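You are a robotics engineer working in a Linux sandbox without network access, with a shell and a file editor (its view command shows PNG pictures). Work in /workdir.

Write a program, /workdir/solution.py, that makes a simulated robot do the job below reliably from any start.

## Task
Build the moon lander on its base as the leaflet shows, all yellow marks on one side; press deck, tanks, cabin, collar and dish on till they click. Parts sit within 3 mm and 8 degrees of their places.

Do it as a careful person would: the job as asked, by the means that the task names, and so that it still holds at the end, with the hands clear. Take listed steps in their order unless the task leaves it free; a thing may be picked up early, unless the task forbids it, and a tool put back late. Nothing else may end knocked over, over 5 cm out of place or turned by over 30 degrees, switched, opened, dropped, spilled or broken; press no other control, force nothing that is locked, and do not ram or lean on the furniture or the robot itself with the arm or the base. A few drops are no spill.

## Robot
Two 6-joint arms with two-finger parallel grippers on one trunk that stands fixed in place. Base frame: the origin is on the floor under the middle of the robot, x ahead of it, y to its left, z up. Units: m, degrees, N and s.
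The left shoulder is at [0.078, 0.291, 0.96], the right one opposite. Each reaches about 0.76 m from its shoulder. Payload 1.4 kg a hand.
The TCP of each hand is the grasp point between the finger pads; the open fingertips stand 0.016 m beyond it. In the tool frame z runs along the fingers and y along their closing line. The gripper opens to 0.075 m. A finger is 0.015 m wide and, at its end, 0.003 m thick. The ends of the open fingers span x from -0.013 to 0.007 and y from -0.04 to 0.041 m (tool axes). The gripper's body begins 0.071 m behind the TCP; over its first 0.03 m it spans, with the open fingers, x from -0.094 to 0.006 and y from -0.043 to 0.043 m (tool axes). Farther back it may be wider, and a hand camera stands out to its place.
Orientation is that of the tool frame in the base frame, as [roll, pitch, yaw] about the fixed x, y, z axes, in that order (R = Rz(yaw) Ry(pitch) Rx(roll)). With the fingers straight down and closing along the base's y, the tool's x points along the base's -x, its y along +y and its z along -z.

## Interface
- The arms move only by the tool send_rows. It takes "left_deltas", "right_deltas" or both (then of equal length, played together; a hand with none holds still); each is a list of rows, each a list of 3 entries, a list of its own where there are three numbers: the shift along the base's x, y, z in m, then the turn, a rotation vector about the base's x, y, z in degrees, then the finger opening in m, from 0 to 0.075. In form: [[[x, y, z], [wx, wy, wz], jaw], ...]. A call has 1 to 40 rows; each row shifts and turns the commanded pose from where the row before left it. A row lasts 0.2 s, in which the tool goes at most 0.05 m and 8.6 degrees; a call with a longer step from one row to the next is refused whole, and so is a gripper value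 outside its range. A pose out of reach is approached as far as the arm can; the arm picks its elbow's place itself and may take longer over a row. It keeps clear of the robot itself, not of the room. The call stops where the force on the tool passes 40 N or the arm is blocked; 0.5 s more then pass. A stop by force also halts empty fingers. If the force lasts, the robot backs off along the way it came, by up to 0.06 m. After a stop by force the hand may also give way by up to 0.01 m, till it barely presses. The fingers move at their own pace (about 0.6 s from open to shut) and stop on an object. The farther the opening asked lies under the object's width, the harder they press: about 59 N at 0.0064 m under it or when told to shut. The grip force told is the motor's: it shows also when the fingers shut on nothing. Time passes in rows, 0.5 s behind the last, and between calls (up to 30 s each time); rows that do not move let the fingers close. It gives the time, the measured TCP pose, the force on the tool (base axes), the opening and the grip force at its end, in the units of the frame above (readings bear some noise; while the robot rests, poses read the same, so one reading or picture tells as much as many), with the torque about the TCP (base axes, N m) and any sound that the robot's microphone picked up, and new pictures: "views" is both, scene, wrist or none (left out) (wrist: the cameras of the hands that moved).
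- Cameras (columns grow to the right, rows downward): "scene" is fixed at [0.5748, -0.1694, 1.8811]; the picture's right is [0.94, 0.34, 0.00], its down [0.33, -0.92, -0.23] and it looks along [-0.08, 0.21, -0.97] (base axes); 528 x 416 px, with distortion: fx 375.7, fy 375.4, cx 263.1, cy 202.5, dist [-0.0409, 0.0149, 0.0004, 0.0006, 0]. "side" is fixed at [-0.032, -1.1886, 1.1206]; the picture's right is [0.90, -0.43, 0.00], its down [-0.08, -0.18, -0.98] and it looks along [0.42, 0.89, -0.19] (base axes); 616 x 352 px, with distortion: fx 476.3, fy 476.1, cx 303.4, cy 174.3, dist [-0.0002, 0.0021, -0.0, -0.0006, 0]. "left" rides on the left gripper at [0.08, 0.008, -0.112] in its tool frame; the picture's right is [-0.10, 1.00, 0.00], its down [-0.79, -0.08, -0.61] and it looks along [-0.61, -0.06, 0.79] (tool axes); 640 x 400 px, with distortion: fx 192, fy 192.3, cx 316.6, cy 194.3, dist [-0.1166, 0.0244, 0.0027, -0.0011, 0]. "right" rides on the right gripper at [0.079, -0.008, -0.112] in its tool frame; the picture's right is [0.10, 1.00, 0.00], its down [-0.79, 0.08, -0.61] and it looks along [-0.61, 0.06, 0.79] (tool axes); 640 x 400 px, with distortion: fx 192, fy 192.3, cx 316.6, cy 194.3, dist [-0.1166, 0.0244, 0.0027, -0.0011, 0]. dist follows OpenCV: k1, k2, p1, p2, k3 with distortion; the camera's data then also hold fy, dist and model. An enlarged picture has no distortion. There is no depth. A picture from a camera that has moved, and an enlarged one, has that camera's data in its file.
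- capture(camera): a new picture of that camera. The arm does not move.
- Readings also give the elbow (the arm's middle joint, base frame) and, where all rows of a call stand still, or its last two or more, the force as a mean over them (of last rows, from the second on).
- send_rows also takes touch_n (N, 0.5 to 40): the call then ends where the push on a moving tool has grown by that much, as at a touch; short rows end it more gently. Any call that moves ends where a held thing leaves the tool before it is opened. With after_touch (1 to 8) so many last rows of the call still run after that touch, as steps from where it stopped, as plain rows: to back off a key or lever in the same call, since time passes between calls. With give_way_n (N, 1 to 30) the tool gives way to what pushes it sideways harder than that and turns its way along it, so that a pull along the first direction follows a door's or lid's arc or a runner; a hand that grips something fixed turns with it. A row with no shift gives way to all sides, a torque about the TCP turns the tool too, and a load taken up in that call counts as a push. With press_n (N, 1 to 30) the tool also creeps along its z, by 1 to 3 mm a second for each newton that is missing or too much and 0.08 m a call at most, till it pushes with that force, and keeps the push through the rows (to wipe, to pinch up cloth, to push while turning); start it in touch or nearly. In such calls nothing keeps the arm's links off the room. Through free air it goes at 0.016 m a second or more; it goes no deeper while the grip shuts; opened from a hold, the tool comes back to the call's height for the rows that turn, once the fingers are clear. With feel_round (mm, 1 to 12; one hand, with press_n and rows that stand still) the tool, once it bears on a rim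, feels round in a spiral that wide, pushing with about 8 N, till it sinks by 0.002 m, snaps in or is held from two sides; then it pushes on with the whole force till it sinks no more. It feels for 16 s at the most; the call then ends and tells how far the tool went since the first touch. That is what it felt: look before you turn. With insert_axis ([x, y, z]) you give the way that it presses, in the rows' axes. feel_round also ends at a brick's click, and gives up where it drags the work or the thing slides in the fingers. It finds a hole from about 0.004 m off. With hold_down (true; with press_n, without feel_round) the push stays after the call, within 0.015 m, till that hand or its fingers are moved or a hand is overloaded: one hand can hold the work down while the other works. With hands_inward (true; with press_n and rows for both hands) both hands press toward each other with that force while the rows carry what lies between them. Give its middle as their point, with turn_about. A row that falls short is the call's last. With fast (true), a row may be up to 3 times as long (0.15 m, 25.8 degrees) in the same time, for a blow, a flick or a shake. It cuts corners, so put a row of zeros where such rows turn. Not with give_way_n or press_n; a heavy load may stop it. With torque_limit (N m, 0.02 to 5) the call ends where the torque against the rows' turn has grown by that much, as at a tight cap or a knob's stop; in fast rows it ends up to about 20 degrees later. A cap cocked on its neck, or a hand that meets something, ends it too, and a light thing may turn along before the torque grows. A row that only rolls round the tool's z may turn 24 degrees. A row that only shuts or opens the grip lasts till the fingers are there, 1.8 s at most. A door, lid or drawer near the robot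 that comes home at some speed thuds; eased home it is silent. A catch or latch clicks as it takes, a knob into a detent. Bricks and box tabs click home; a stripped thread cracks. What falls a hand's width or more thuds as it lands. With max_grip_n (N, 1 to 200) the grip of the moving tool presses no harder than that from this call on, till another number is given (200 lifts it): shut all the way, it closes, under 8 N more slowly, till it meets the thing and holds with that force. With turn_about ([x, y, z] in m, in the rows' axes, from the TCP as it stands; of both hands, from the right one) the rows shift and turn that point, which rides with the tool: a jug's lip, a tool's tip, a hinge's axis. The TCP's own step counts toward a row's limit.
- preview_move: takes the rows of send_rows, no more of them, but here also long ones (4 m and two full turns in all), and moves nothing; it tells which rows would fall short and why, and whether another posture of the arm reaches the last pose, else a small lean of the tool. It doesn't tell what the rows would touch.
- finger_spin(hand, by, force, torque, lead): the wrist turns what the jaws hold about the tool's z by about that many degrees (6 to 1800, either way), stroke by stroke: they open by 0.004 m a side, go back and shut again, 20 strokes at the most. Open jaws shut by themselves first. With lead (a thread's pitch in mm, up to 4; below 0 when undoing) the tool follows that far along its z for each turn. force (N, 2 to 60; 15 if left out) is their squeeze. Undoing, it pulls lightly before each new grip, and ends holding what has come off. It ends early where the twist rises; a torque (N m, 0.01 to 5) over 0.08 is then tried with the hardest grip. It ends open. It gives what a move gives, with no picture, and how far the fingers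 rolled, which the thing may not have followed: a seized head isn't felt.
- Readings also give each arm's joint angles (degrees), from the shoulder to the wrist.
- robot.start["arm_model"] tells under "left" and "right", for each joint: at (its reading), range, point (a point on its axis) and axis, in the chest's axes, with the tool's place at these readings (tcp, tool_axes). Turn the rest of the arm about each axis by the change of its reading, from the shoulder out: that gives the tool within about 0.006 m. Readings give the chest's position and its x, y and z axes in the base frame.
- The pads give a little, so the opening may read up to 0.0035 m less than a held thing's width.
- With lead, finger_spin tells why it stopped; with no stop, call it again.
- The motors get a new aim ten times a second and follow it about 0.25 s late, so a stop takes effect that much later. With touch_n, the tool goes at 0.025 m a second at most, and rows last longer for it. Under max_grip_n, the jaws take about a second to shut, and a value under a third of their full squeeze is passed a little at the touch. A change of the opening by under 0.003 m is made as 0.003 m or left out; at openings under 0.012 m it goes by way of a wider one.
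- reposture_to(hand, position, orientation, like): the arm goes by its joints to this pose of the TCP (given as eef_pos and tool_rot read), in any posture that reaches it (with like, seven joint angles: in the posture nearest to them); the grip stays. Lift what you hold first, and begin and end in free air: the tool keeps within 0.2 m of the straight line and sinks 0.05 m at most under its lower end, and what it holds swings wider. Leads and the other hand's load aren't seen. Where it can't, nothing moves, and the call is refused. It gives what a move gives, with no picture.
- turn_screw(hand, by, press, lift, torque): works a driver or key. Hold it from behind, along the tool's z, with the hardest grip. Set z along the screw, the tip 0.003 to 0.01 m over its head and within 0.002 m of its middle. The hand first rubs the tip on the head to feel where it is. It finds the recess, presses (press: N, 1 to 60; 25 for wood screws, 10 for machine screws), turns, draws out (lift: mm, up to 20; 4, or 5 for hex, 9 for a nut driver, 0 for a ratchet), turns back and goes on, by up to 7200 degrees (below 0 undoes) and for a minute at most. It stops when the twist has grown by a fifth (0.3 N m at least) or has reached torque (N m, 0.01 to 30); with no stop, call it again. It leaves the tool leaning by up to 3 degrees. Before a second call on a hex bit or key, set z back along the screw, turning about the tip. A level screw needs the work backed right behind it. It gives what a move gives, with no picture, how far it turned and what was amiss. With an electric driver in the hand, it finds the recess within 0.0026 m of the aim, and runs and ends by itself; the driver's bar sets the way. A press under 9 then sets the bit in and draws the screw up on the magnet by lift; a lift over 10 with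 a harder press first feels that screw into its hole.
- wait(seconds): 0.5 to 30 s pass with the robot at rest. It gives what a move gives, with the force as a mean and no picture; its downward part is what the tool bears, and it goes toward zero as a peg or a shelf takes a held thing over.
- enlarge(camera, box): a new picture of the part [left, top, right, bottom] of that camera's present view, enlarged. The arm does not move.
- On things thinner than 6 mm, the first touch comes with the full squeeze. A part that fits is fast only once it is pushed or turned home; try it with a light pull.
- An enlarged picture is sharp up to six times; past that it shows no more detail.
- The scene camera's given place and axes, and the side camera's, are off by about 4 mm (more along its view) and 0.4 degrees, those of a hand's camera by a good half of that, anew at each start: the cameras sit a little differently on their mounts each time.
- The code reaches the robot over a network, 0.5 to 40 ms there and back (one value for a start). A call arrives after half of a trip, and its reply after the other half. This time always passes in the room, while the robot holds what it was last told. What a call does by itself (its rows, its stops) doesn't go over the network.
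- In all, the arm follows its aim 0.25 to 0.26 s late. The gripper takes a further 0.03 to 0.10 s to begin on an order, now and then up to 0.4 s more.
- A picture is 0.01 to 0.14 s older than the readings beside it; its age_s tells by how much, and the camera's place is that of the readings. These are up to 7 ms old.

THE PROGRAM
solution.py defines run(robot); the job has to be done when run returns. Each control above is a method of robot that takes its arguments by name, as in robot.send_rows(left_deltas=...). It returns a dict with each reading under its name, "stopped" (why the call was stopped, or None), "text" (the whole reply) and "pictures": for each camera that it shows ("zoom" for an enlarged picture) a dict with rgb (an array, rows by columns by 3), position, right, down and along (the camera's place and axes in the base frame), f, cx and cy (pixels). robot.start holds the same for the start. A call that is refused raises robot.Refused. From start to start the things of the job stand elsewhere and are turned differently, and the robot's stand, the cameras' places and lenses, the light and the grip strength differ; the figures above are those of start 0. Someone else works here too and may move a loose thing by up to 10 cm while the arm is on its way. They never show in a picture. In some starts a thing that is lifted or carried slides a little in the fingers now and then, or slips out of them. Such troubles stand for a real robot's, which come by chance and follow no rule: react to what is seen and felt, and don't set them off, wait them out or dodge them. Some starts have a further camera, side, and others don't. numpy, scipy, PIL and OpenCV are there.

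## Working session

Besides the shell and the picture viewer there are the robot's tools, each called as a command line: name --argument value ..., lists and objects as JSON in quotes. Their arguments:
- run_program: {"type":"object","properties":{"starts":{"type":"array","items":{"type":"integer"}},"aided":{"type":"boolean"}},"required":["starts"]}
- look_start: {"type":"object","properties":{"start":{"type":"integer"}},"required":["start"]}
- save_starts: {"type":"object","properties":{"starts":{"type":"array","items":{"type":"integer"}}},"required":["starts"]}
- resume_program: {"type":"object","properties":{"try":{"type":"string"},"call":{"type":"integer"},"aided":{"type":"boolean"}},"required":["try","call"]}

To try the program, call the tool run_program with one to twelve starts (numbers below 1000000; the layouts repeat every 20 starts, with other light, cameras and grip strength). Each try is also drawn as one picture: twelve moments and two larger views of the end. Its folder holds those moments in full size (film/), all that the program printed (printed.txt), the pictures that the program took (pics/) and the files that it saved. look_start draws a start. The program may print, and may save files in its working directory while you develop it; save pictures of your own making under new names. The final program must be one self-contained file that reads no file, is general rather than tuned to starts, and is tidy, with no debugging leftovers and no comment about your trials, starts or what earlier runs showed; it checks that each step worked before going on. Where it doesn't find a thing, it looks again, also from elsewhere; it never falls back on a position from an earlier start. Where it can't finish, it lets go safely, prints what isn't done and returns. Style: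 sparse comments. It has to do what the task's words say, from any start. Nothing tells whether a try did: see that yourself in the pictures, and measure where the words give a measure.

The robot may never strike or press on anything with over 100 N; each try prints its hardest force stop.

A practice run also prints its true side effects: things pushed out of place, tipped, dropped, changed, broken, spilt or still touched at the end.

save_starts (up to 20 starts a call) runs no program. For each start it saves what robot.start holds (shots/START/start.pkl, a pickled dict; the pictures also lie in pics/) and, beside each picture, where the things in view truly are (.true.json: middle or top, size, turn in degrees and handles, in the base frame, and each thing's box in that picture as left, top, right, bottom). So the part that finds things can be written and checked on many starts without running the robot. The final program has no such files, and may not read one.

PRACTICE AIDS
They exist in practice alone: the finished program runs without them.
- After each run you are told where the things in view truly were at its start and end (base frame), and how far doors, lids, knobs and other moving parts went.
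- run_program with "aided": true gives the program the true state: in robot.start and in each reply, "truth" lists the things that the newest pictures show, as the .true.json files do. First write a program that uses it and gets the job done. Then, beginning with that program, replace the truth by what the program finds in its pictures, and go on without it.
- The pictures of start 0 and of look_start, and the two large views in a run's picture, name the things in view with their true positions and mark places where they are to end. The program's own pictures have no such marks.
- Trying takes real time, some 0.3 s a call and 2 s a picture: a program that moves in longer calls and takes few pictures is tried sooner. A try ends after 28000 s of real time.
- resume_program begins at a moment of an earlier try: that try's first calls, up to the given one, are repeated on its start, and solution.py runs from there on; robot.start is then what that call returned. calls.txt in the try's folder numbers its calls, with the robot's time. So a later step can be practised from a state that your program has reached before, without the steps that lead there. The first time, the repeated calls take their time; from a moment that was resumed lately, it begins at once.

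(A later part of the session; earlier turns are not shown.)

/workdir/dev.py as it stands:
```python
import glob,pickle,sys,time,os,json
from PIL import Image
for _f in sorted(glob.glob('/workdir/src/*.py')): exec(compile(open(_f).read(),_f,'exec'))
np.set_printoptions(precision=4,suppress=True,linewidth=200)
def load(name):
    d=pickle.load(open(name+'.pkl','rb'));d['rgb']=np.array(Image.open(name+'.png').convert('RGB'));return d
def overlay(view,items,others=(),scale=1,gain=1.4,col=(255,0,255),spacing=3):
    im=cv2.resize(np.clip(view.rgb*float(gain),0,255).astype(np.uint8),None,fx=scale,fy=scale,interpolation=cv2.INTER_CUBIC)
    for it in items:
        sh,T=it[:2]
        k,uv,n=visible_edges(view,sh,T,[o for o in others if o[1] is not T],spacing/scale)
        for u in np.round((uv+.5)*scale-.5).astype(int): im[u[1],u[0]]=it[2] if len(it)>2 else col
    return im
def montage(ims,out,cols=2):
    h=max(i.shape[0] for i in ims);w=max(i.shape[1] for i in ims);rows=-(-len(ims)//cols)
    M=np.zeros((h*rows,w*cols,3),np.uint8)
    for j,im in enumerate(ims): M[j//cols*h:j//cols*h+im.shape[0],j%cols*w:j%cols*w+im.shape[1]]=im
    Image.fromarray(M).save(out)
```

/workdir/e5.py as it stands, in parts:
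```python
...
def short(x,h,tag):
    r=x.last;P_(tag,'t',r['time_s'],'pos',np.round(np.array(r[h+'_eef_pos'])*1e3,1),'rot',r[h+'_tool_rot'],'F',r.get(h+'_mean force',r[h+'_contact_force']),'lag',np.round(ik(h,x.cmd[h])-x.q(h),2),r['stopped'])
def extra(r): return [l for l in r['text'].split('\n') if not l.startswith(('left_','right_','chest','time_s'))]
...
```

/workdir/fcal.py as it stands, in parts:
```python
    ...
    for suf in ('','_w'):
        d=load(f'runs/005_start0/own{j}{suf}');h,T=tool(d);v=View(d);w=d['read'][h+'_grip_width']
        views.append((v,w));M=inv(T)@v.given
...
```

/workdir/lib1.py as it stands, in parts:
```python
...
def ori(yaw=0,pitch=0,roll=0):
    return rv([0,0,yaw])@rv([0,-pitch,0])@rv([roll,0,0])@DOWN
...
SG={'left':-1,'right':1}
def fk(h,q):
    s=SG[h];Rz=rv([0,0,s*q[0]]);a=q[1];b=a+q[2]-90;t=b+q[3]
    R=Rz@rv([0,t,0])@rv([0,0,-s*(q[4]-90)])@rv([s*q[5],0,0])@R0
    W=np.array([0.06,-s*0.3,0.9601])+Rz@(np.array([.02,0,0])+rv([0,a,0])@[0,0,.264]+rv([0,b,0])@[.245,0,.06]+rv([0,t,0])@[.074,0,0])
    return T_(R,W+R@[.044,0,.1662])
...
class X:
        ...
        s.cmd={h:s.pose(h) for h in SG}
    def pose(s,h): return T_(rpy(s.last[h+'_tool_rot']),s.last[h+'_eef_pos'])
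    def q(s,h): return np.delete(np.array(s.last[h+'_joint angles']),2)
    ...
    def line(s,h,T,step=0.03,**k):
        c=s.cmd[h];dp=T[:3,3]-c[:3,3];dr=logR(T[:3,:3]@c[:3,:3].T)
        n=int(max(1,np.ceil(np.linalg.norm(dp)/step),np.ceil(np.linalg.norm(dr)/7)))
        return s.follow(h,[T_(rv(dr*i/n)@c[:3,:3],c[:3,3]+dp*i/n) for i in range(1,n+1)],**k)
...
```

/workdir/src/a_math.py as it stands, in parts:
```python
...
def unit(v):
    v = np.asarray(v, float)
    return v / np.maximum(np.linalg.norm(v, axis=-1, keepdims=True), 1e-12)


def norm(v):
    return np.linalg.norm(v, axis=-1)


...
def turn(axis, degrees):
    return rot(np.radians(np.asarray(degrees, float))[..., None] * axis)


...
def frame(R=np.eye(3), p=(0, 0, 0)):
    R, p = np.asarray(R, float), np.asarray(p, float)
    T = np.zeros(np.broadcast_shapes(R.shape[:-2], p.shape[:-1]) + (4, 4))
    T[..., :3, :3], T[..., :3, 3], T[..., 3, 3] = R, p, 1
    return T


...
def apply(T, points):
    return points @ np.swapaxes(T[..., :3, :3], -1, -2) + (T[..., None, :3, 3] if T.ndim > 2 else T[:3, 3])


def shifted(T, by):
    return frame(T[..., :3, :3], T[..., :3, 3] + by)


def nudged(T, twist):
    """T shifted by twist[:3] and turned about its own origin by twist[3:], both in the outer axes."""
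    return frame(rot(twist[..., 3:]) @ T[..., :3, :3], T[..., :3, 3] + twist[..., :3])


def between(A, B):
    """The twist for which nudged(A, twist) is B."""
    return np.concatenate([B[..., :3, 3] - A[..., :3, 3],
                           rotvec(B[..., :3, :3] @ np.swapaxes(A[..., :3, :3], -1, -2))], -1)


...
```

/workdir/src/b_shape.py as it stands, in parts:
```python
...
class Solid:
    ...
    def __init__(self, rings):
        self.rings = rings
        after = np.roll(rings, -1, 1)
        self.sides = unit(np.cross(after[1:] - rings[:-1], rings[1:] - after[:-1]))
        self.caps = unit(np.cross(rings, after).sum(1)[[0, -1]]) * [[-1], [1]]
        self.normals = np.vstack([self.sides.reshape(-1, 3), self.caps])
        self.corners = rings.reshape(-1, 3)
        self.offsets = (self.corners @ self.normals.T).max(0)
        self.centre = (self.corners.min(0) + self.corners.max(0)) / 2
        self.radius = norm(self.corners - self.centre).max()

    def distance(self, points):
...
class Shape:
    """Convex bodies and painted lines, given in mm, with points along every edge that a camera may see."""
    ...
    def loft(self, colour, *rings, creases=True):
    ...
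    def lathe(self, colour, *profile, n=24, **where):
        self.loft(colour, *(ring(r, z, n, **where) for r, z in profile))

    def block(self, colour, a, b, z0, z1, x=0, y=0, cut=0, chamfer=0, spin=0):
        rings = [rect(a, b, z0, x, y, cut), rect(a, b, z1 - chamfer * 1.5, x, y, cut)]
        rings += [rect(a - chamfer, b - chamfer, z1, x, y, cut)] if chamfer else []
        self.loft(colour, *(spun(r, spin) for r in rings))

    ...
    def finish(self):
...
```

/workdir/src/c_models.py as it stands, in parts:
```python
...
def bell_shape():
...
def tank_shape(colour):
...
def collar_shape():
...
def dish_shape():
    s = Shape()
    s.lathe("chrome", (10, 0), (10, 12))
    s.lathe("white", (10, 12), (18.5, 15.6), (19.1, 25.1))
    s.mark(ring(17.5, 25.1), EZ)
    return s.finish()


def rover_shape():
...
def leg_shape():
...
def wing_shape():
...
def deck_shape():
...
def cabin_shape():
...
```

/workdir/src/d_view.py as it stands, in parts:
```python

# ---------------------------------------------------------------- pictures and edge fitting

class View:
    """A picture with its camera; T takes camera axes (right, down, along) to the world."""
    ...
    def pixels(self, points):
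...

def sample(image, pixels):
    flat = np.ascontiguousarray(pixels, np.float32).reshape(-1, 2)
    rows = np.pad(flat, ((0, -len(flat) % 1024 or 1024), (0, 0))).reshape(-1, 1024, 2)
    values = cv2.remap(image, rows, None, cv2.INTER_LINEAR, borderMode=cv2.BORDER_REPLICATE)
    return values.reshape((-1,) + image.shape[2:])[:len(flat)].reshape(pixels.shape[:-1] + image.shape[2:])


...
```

View /workdir/v/m.png

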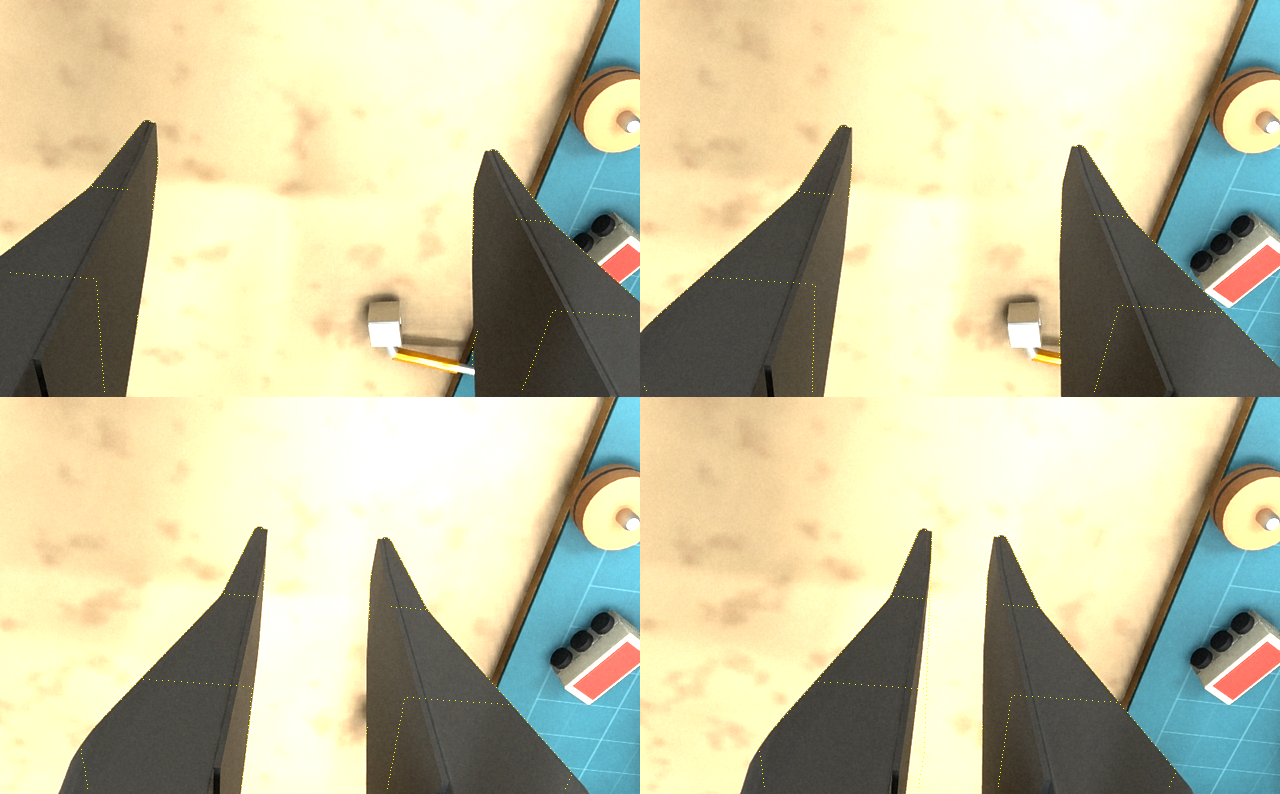

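```bash
cd /workdir; sed -i '/self.dev = /s/$/  #DEV/' src/b_shape.py
python - <<'EOF'
p='/workdir/src/b_shape.py';s=open(p).read()
s=s.replace("""        self.centre = (self.corners.min(0) + self.corners.max(0)) / 2
        self.radius = norm(self.corners - self.centre).max()
        self.dev""","""        self.low, self.high = self.corners.min(0), self.corners.max(0)
        self.centre = (self.low + self.high) / 2
        self.radius = norm(self.corners - self.centre).max()
        self.dev""")
open(p,'w').write(s)
EOF
cat > src/c_parts.py <<'EOF'


# ---------------------------------------------------------------- the hand and its grips, in tool axes

FINGER = line((16, -4.7, 2.9, 0), (-10.6, -29.7, 7.5, 0.8), (-36, -58, 18, 3.1), (-47, -80, 22, 4), (-59, -94, 22, 4.5))
PAD = np.array([-1, 0, 10]) * MM
WIDEST = 0.075


def finger_shape(side):
    s = Shape()
    rings = [line((6.7, 0, z), (6.7, side * thick, z), (back, side * thick, z), (back, side * recess, z))[::side]
             for z, back, thick, recess in FINGER]
    for upper, lower in zip(rings[1:], rings):
        s.loft("dark", upper, lower, creases=False)
    return s.finish()


def palm_shape():
    s = Shape(5.0)
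    s.block("dark", 52, 48, -88, -56, x=-44)
    s.lathe("dark", (36, -230), (36, -88), n=8, x=-44)
    s.block("dark", 6, 12, -131, -119, x=0)
    return s.finish()


def hand_balls():
    """Balls that fill the hand: centre, radius and the side to which each moves with the opening."""
    balls, z = [], 14.6
    while z > -52:
        back, thick = (np.interp(-z, -FINGER[:, 0], FINGER[:, k]) for k in (1, 2))
        r = thick / 2
        for x, side in itertools.product(np.linspace(back + r, 6.7 - r, int((6.7 - back) / (1.9 * r)) + 2), (-1, 1)):
            balls.append((x, side * r, z, r, side))
        z -= 1.6 * r
    balls += [(x, y, -70, 17, 0) for x in (-82, -56, -31, -6) for y in (-33, -11, 11, 33)]
    balls += [(-90, 11 * side, -54, 7, side) for side in (-1, 1)]
    balls += [(x, 0, -125, 9, 0) for x in (0, 20, 40, 60)] + [(89, y, -124, 17, 0) for y in (-8, 8)]
    balls += [(-44, 0, -110, 34, 0), (-44, 0, -170, 56, 0)]
    balls = np.array(balls)
    return balls[:, :3] * MM, balls[:, 3] * MM, balls[:, 4]


FINGERS, PALM = {side: finger_shape(side) for side in (-1, 1)}, palm_shape()
BALLS, RADII, SIDES = hand_balls()


def hand_at(T, opening, some=slice(None)):
    """Centres of the hand's balls for tool poses T."""
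    local = BALLS[some] + np.asarray(opening)[..., None, None] / 2 * SIDES[some, None] * EY
    return local @ np.swapaxes(T[..., :3, :3], -1, -2) + T[..., None, :3, 3]


@dataclass
class Grip:
    """The tool's pose in a part's axes; a firm grip is one with which the part can be fitted."""
    T: np.ndarray
    width: float
    cost: float = 0.0
    firm: bool = True


def leaning(closing, down, lean):
    return turn(closing, -lean) @ np.stack([np.cross(closing, down), closing, down], 1)


def grips_from_above(width, headings, floors, leans=range(-30, 46, 7), cost=0.0):
    """Grips across the part's axis with the fingertips down to each floor; higher floors cost more."""
    grips = []
    for spin, (k, floor), lean in itertools.product(headings, enumerate(floors), leans):
        R = leaning(turn(EZ, spin) @ EY, -EZ, lean)
        tips = (line((6.7, 0, 16), (-4.7, 0, 16)) * MM - PAD) @ R[2]
        T = frame(R, (floor * MM - tips.min()) * EZ - R @ PAD)
        grips.append(Grip(T, width * MM, cost + 0.4 * k + ((lean - 15) / 45) ** 2))
    return grips


def grips_around(centre, closing, down, width, leans, cost=0.0, firm=False):
    """Grips at a point, with the hand either way round."""
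    grips = []
    for side, lean in itertools.product((1, -1), leans):
        R = leaning(side * unit(closing), unit(down), lean)
        grips.append(Grip(frame(R, np.multiply(centre, MM) - R @ PAD), width * MM, cost + ((lean - 10) / 45) ** 2, firm))
    return grips


def leg_grips():
    strut = unit(ANKLE - KNEE)
    grips = grips_from_above(15.7, (0, 180), (3,))
    grips += grips_around((0, 1, 6.9), EZ, -EY, 13.75, (0, 15, 30, 42), 0.3)
    for (share, width), roll in itertools.product(((0.3, 5.9), (0.68, 4.1)), (0, 20, -20, 60, 120, 180, -60, -90, 90)):
        down = turn(strut, roll) @ -EY
        grips += grips_around(KNEE + share * (ANKLE - KNEE) - 1.5 * down, np.cross(down, strut), down, width,
                              (-15, 5, 25, 40) if abs(roll) <= 20 else (5, 30), 0.5 * (roll != 0))
    return grips


# ---------------------------------------------------------------- parts and their places

@dataclass(eq=False)
class Kind:
    """A sort of part: the ways round it fits, what carries it, its seats there and the height of their peg."""
    name: str
    shape: Shape
    ways: int
    carrier: str
    seats: list
    peg: float
    clicks: bool
    grips: list
    rests: list = field(default_factory=lambda: [np.eye(3)])

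    @property
    def round(self):
        return self.ways > 2

    @property
    def spins(self):
        return frame(turn(EZ, np.arange(self.ways) * 360 / self.ways))


def seat(z, out=0, spin=0):
    return frame(turn(EZ, spin)) @ frame(p=np.array([out, 0, z]) * MM)


def tank_kind(colour, spin):
    grips = grips_from_above(26.1, (0,), (4, 9)) + grips_from_above(26.1, (0,), (4,), (50, 58, 66, 78, 90), 0.5)
    grips += grips_from_above(26.1, (0,), (4,), (-37, -44, -52, -66, -90), 0.5)
    return Kind(colour + " tank", tank_shape(colour), 24, "deck", [seat(12.1, 40, spin + a) for a in (0, 180)],
                7.8 * MM, True, grips, [np.eye(3), turn(EY, 90)])


KINDS = {kind.name: kind for kind in (
    Kind("rover", rover_shape(), 2, "base", [frame(turn(EZ, 90), (-0.077, 0, 0.0153))], 6.1 * MM, False,
         grips_from_above(34, (90,), (4, 7)) + grips_from_above(16, (0,), (10.5,), cost=0.7)),
    Kind("bell", bell_shape(), 24, "base", [seat(23.6)], 50.1 * MM, False, grips_from_above(30.2, (0,), (24,))),
    Kind("deck", deck_shape(), 1, "base", [seat(57.8)], 15.9 * MM, True,
         grips_from_above(33.8, (0, 90, 180, 270), (22,))),
    Kind("leg", leg_shape(), 1, "deck", [seat(12.1, 52, a) for a in (45, 135, 225, 315)], 9.6 * MM, False,
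         leg_grips(), [turn(EX, 91.5)]),
    tank_kind("white", 0),
    tank_kind("orange", 90),
    Kind("cabin", cabin_shape(), 1, "deck", [seat(41.75)], 9.25 * MM, True,
         grips_from_above(54.2, [a for a in range(0, 360, 30) if a % 180], (8,))),
    Kind("wing", wing_shape(), 1, "cabin", [seat(4.76, 41.05, a) for a in (90, 270)], 11.2 * MM, False,
         grips_from_above(17.8, (0, 180), (3,))),
    Kind("collar", collar_shape(), 24, "cabin", [seat(40)], 6.85 * MM, True, grips_from_above(28.2, (0,), (2.5,))),
    Kind("dish", dish_shape(), 24, "collar", [seat(13.15)], 8.05 * MM, True, grips_from_above(38, (0,), (11,))))}
STEPS = (("rover", "bell"), ("deck",), ("leg",), ("white tank", "orange tank"), ("cabin",), ("wing",), ("collar",),
         ("dish",))
EOF
cat > src/e_arm.py <<'EOF'


# ---------------------------------------------------------------- arms; joint angles in degrees

LOW, HIGH = np.array([-148, -88, 20, -88, 2, -118.0]), np.array([173, 118, 175, 88, 178, 118.0])
STIFFNESS = np.radians([80, 80, 80, 10, 10, 10])
PLAY = np.array([0.185, 0, 0, 0, 0.11, 0.065])
WRIST, FLANGE = np.array([0.044, 0, 0.1662]), turn(EY, 90)
PARK = np.array([-45, 0, 90, 75, 90, 0.0])


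class Hitch(Exception):
    """A step did not go as planned."""


def shoulder(side):
    return np.array([0.06, -0.3 * side, 0.9601])


def chain(side, q):
    """The tool's pose, and each joint's axis with a point on it."""
    yaw, upper = turn(EZ, side * q[..., 0]), q[..., 1]
    fore = upper + q[..., 2] - 90
    links = [yaw] + [yaw @ turn(EY, a) for a in (upper, fore, fore + q[..., 3])]
    points = [np.broadcast_to(shoulder(side), yaw.shape[:-1])]
    for R, link in zip(links, ((0.02, 0, 0), (0, 0, 0.264), (0.245, 0, 0.06), (0.074, 0, 0))):
        points.append(points[-1] + R @ link)
    wrist = links[3] @ turn(EZ, -side * (q[..., 4] - 90))
    R = wrist @ turn(EX, side * q[..., 5]) @ FLANGE
    axes = [side * yaw @ EZ] + [yaw @ EY] * 3 + [-side * links[3] @ EZ, side * wrist @ EX]
    return frame(R, points[-1] + R @ WRIST), np.stack(axes, -2), np.stack(points + points[-1:], -2)


def posture(side, T):
    """Joint angles for tool poses; not a number where they are out of reach."""
    R = T[..., :3, :3]
    wrist = T[..., :3, 3] - R @ WRIST - shoulder(side)
    yaw = np.degrees(np.arctan2(wrist[..., 1], wrist[..., 0]))
    M = turn(EZ, -yaw) @ R @ FLANGE.T
    pitch = np.arctan2(-M[..., 2, 0], M[..., 0, 0])
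    x, z = norm(wrist[..., :2]) - 0.02 - 0.074 * np.cos(pitch), wrist[..., 2] + 0.074 * np.sin(pitch)
    cosine = (x * x + z * z + 0.264 ** 2 - 0.245 ** 2 - 0.06 ** 2) / (2 * np.hypot(x, z) * 0.264)
    upper = np.pi / 2 - np.arctan2(z, x) - np.arccos(np.where(abs(cosine) < 1, cosine, np.nan))
    fore = np.arctan2(0.06, 0.245) - np.arctan2(z - 0.264 * np.cos(upper), x - 0.264 * np.sin(upper))
    bend, roll = np.arcsin(M[..., 1, 0].clip(-1, 1)), np.arctan2(-M[..., 1, 2], M[..., 1, 1])
    q = np.degrees([upper, fore - upper + np.pi / 2, pitch - fore, np.pi / 2 - side * bend, side * roll])
    return np.moveaxis(np.concatenate([[side * yaw], q]), 0, -1)


def leverage(side, q, point):
    """How a point on the tool shifts, and how the tool turns, with one degree of each joint."""
    _, axes, points = chain(side, q)
    return np.radians(np.swapaxes(np.concatenate([np.cross(axes, point[..., None, :] - points), axes], -1), -1, -2))


def windup(side, q, point, force):
    """How far the joints must be aimed past q for the tool to push with a force at a point."""
    return force @ np.degrees(leverage(side, q, point)[..., :3, :]) / STIFFNESS


def weights(q):
    """The measure in which the arm's own weight bends each joint."""
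    upper, fore, hand = np.radians([q[..., 1], q[..., 1] + q[..., 2] - 90, q[..., 1:4].sum(-1) - 90])
    wrist = np.sin(hand) * np.cos(np.radians(q[..., 4]))
    return np.stack([0 * upper, np.sin(upper) - 0.6, np.cos(fore) - 0.9, np.cos(hand), wrist, 0 * upper], -1)


class Arm:
    """One arm with its camera. It learns from pictures how its true pose differs from its readings."""

    def __init__(self, robot, name):
        self.robot, self.name, self.side = robot, name, 1 if name == "right" else -1
        self.q, self.play = None, np.zeros(6)
        self.read(robot.start)
        self.aim, self.jaw = self.q, WIDEST
        self.lens = View(robot.start["pictures"][name])
        self.mount = self.given_mount = inv(chain(self.side, self.q)[0]) @ self.lens.given
        # Joint zeros, sag, shift of the shoulder and turn of the tool.
        self.errors = np.zeros(18)
        self.doubt = np.diag(np.r_[[1, 1.5, 1.5, 2.5, 2, 2], [0, 1, 1, 1, 0.7, 0], [0.01] * 3, [0.005] * 3] ** 2)
        self.seen_at = self.q
        self.drag = np.outer([-1, 1], [0.33, 1.5, 1.1, 1.0, 0.6, 0.5])
        self.part = self.grip = None

    def read(self, reply):
        R = Rotation.from_euler("xyz", reply[self.name + "_tool_rot"], degrees=True).as_matrix()
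        self.note(posture(self.side, frame(R, reply[self.name + "_eef_pos"])))
        self.width, self.force = reply[self.name + "_grip_width"], np.array(reply[self.name + "_contact_force"])

    def note(self, q):
        """Takes in new joint angles; a link trails its motor by the play of the gear."""
        if np.isfinite(q).all():
            if self.q is not None:
                self.play = (self.play + q - self.q).clip(-PLAY, PLAY)
            self.q = q

    def bent(self, q):
        return self.errors[:6] + self.errors[6:12] * weights(q)

    def pose_at(self, q):
        T = chain(self.side, q + self.bent(q))[0]
        return shifted(T, self.errors[12:15]) @ frame(rot(self.errors[15:]))

    def joints_for(self, T):
        q = posture(self.side, shifted(T @ frame(rot(-self.errors[15:])), -self.errors[12:15]))
        return q - self.bent(q - self.errors[:6])

    @property
    def links(self):
        return self.q - self.play

    @property
    def pose(self):
        return self.pose_at(self.links)

    def things(self):
        T, half = self.pose, self.width / 2 * EY
        return [(PALM, T)] + [(shape, T @ frame(p=side * half)) for side, shape in FINGERS.items()]

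    def camera_doubt(self):
        """How the camera's pose changes with the errors; they drift as the posture changes."""
        moved = min(abs(self.q - self.seen_at).max() / 30, 1) + 0.05
        self.seen_at = self.q
        self.doubt = self.doubt + moved * np.diag(np.r_[[0.15] * 6, [0] * 6, [0.0006] * 3, [0.001] * 3] ** 2)
        T = self.pose
        camera = apply(T, self.mount[:3, 3])
        J = leverage(self.side, self.links + self.bent(self.q), camera - self.errors[12:15])
        tool = np.c_[np.cross(T[:3, :3].T, camera - T[:3, 3]), T[:3, :3].T].T
        return np.c_[J, J * weights(self.q), np.eye(6, 3), tool]

    def learn(self, change, camera, cov):
        gain = self.doubt @ change.T @ np.linalg.inv(change @ self.doubt @ change.T + cov)
        for _ in range(2):
            step = gain @ between(self.pose @ self.mount, camera)
            self.errors = self.errors + step
            if abs(step).max() < 0.5:
                break
        self.doubt = self.doubt - gain @ change @ self.doubt

    def picture(self, points=None, margin=0.01):
        """The whole view of the hand's camera, or a close view of some points."""
        self.lens.T = self.pose @ self.mount
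        view = take_picture(self.robot, self.name, self.lens, points, margin)
        self.note(posture(self.side, view.given @ inv(self.given_mount)))
        view.T = self.pose @ self.mount
        return view

    def resume(self):
        """Aims the arm at where it stands, after its aim got lost."""
        T = chain(self.side, self.q)[0]
        angles = Rotation.from_matrix(T[:3, :3]).as_euler("xyz", degrees=True)
        self.aim = self.q
        try:
            self.read(self.robot.reposture_to(hand=self.name, position=T[:3, 3].tolist(), orientation=angles.tolist()))
        except self.robot.Refused as e:
            log("resume refused", e)  #DEV
            pass

    def send(self, aims, jaw=None):
        """Plays one row for each aim, or more where a step is too long. Tells whether something clicked."""
        self.jaw = self.jaw if jaw is None else float(np.clip(jaw, 0, WIDEST))
        path = [self.aim]
        for aim in np.clip(aims, LOW - [0, 0, 4, 0, 0, 0] + 0.5, HIGH - 0.5):
            for count in itertools.count(1):
                part = np.linspace(path[-1], aim, count + 1)
                T = chain(self.side, part)[0]
                step = between(T[:-1], T[1:])
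                if norm(step[:, :3]).max() < 0.042 and np.degrees(norm(step[:, 3:]).max()) < 8.2:
                    path += list(part[1:])
                    break
        T = chain(self.side, np.array(path))[0]
        rows = [[step[:3].tolist(), np.degrees(step[3:]).tolist(), self.jaw] for step in between(T[:-1], T[1:])]
        self.aim, clicked = path[-1], False
        for first in range(0, len(rows), 40):
            reply = self.robot.send_rows(**{self.name + "_deltas": rows[first:first + 40]})
            self.read(reply)
            log_reply(self, reply)  #DEV
            clicked |= "click" in reply["text"]
            if reply["stopped"] or "out of reach" in reply["text"]:
                self.resume()
                raise Hitch(f"the {self.name} arm was stopped")
        return clicked

    def rest(self):
        """The aim at which no joint is drawn either way."""
        return self.q + self.drag.mean(0)

    def follow(self, path, jaw=None, past=0.0, hold=3):
        """Moves the links through postures, leading each motor by its friction and play, and lets up at the end."""
        path = np.vstack([self.links, path])
        steps, way, ways = np.diff(path, axis=0), np.zeros(6), []
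        for step in steps:
            way = np.where(abs(step) > 0.03, np.sign(step), way)
            ways.append(way)
        ways = np.array(ways)
        motors = path[1:] + np.where(ways, ways * PLAY, self.play)
        aims = motors + self.drag.mean(0) + ways * np.ptp(self.drag, axis=0) / 2
        aims[-1] += past
        before = self.q
        clicked = self.send([*aims, *[aims[-1]] * hold, motors[-1] + self.drag.mean(0) + past], jaw)
        travel = np.where(abs(steps).sum(0) > 1.5, 1, (self.q - before) * way)
        self.play = np.where(travel > 2 * PLAY, way * PLAY, self.play)
        for j in np.flatnonzero(way * (not np.any(past))):
            lag, k = aims[-1, j] - self.q[j], int(way[j] > 0)
            if travel[j] < 0.08:
                self.drag[k, j] += way[j] * (0.12 if j < 3 else 0.25)
            elif abs(lag - self.drag[k, j]) < 1.5:
                self.drag[k, j] += 0.7 * (lag - self.drag[k, j])
        log("  follow", self.name, "way", way, "miss", np.round(self.links - path[-1], 2), "drag", np.round(self.drag.ravel(), 1))  #DEV
        return clicked

    def straight(self, goal, step=0.01):
        """Postures along a straight line from the tool's pose to a goal."""
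        T = self.pose
        twist = between(T, goal)
        count = int(max(norm(twist[:3]) / step, np.degrees(norm(twist[3:])) / 5)) + 1
        path = self.joints_for(nudged(T, twist * np.linspace(0, 1, count + 1)[1:, None]))
        if not np.isfinite(path).all():
            raise Hitch(f"the {self.name} arm cannot reach")
        return path

    def trimmed(self, goal, point, slack=0.9):
        """A posture that takes a point of the tool to where it lies at the goal. The wrist sticks and slips,
        so where it is nearly right it stays, and the big joints make up for it."""
        q = self.joints_for(goal)
        if not np.isfinite(q).all():
            raise Hitch(f"the {self.name} arm cannot reach")
        q[3:] = np.where(abs(q - self.links) < slack, self.links, q)[3:]
        for _ in range(2):
            at = apply(self.pose_at(q), point)
            q[:3] += np.linalg.solve(leverage(self.side, q, at)[:3, :3], apply(goal, point) - at)
        return q

    def settle(self, goal, within, point=PAD, tries=4):
        for _ in range(tries):
            miss = between(self.pose @ frame(p=point), goal @ frame(p=point))
            log("  settle", np.round(miss[:3] / MM, 1), np.round(np.degrees(miss[3:]), 1))  #DEV
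            if norm(miss[:3]) < within and np.degrees(norm(miss[3:])) < 2:
                return
            q = self.trimmed(goal, point)
            self.follow([np.where(abs(q - self.links) < 0.07, self.links, q)])

    def set_jaw(self, opening):
        self.send([self.aim] * 3, opening)
EOF
python - <<'EOF'
p='/workdir/src/d_view.py';s=open(p).read()
s=s.replace('''def sample(image, pixels):''','''def take_picture(robot, camera, lens, points=None, margin=0.01):
    """The camera's whole view, or an enlarged one that holds the points; lens tells where they lie in it."""
    if points is None:
        return View(robot.capture(camera=camera)["pictures"][camera])
    uv = lens.pixels(points).clip(0, lens.size)
    border = margin * lens.f[0] / norm(points.mean(0) - lens.T[:3, 3])
    half = np.clip(((np.ptp(uv, axis=0) / 2 + border) / lens.size).max(), 1 / 12, 0.45) * lens.size
    middle = ((uv.min(0) + uv.max(0)) / 2).clip(half, lens.size - half)
    box = [int(round(v)) for v in np.r_[middle - half, middle + half]]
    return View(robot.enlarge(camera=camera, box=box)["pictures"]["zoom"])


def sample(image, pixels):''')
open(p,'w').write(s)
EOF
cat > t1.py <<'EOF'
from dev import *
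import lib1
print(len(BALLS),{k:len(v.grips) for k,v in KINDS.items()})
q=np.array([[20,38,78,35,80,-10.],[-30,10,100,50,110,60]])
for h,s in lib1.SG.items():
    T=chain(s,q)[0];print(abs(T[1]-lib1.fk(h,q[1])).max(),posture(s,T)-q,posture(s,T[0])-q[0])
print(leaning(EY,-EZ,30),lib1.ori(0,30))
print(windup(-1,q[0],chain(-1,q[0])[0][:3,3],-25*EZ))
t=time.time();posture(1,np.tile(T,(50000,1,1)));print(time.time()-t)
t=time.time();[chain(1,q[0]) for _ in range(100)];print((time.time()-t)/100)
EOF
python t1.py
```

```text
158 {'rover': 33, 'bell': 11, 'deck': 44, 'leg': 126, 'white tank': 32, 'orange tank': 32, 'cabin': 110, 'wing': 22, 'collar': 11, 'dish': 11}
2.220446049250313e-16 [[-0. -0.  0. -0.  0.  0.]
 [ 0. -0.  0. -0.  0. -0.]] [-0. -0.  0. -0.  0.  0.]
2.220446049250313e-16 [[-0. -0.  0. -0.  0.  0.]
 [ 0. -0.  0. -0.  0. -0.]] [-0. -0.  0. -0.  0.  0.]
[[-0.866  0.     0.5  ]
 [ 0.     1.     0.   ]
 [-0.5    0.    -0.866]] [[-0.866  0.     0.5  ]
 [ 0.     1.     0.   ]
 [-0.5    0.    -0.866]]
[ 0.      8.7199  5.8098 11.1686  2.673  -0.4121]
0.060369014739990234
7.642507553100586e-05
```

```bash
cd /workdir; ls; ls src; wc -l src/*
```

```text
__pycache__
am.py
an5.py
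an6.py
ba.py
ba0.pkl
ba1.pkl
c1.py
c2.py
c3.py
cams0.pkl
dev.py
e1.py
e2.py
e3.py
e4.py
e5.py
e6.py
fcal.py
fcal2.py
k0.py
k1.py
k2.py
lib0.py
lib1.py
m1.py
mats.pkl
models_dev.py
pics
runs
shots
solution.py
src
start0
t1.py
tr.py
v
vw.py
a_math.py
b_shape.py
c_models.py
c_parts.py
d_view.py
e_arm.py
   83 src/a_math.py
  119 src/b_shape.py
  144 src/c_models.py
  150 src/c_parts.py
  253 src/d_view.py
  244 src/e_arm.py
  993 total
```

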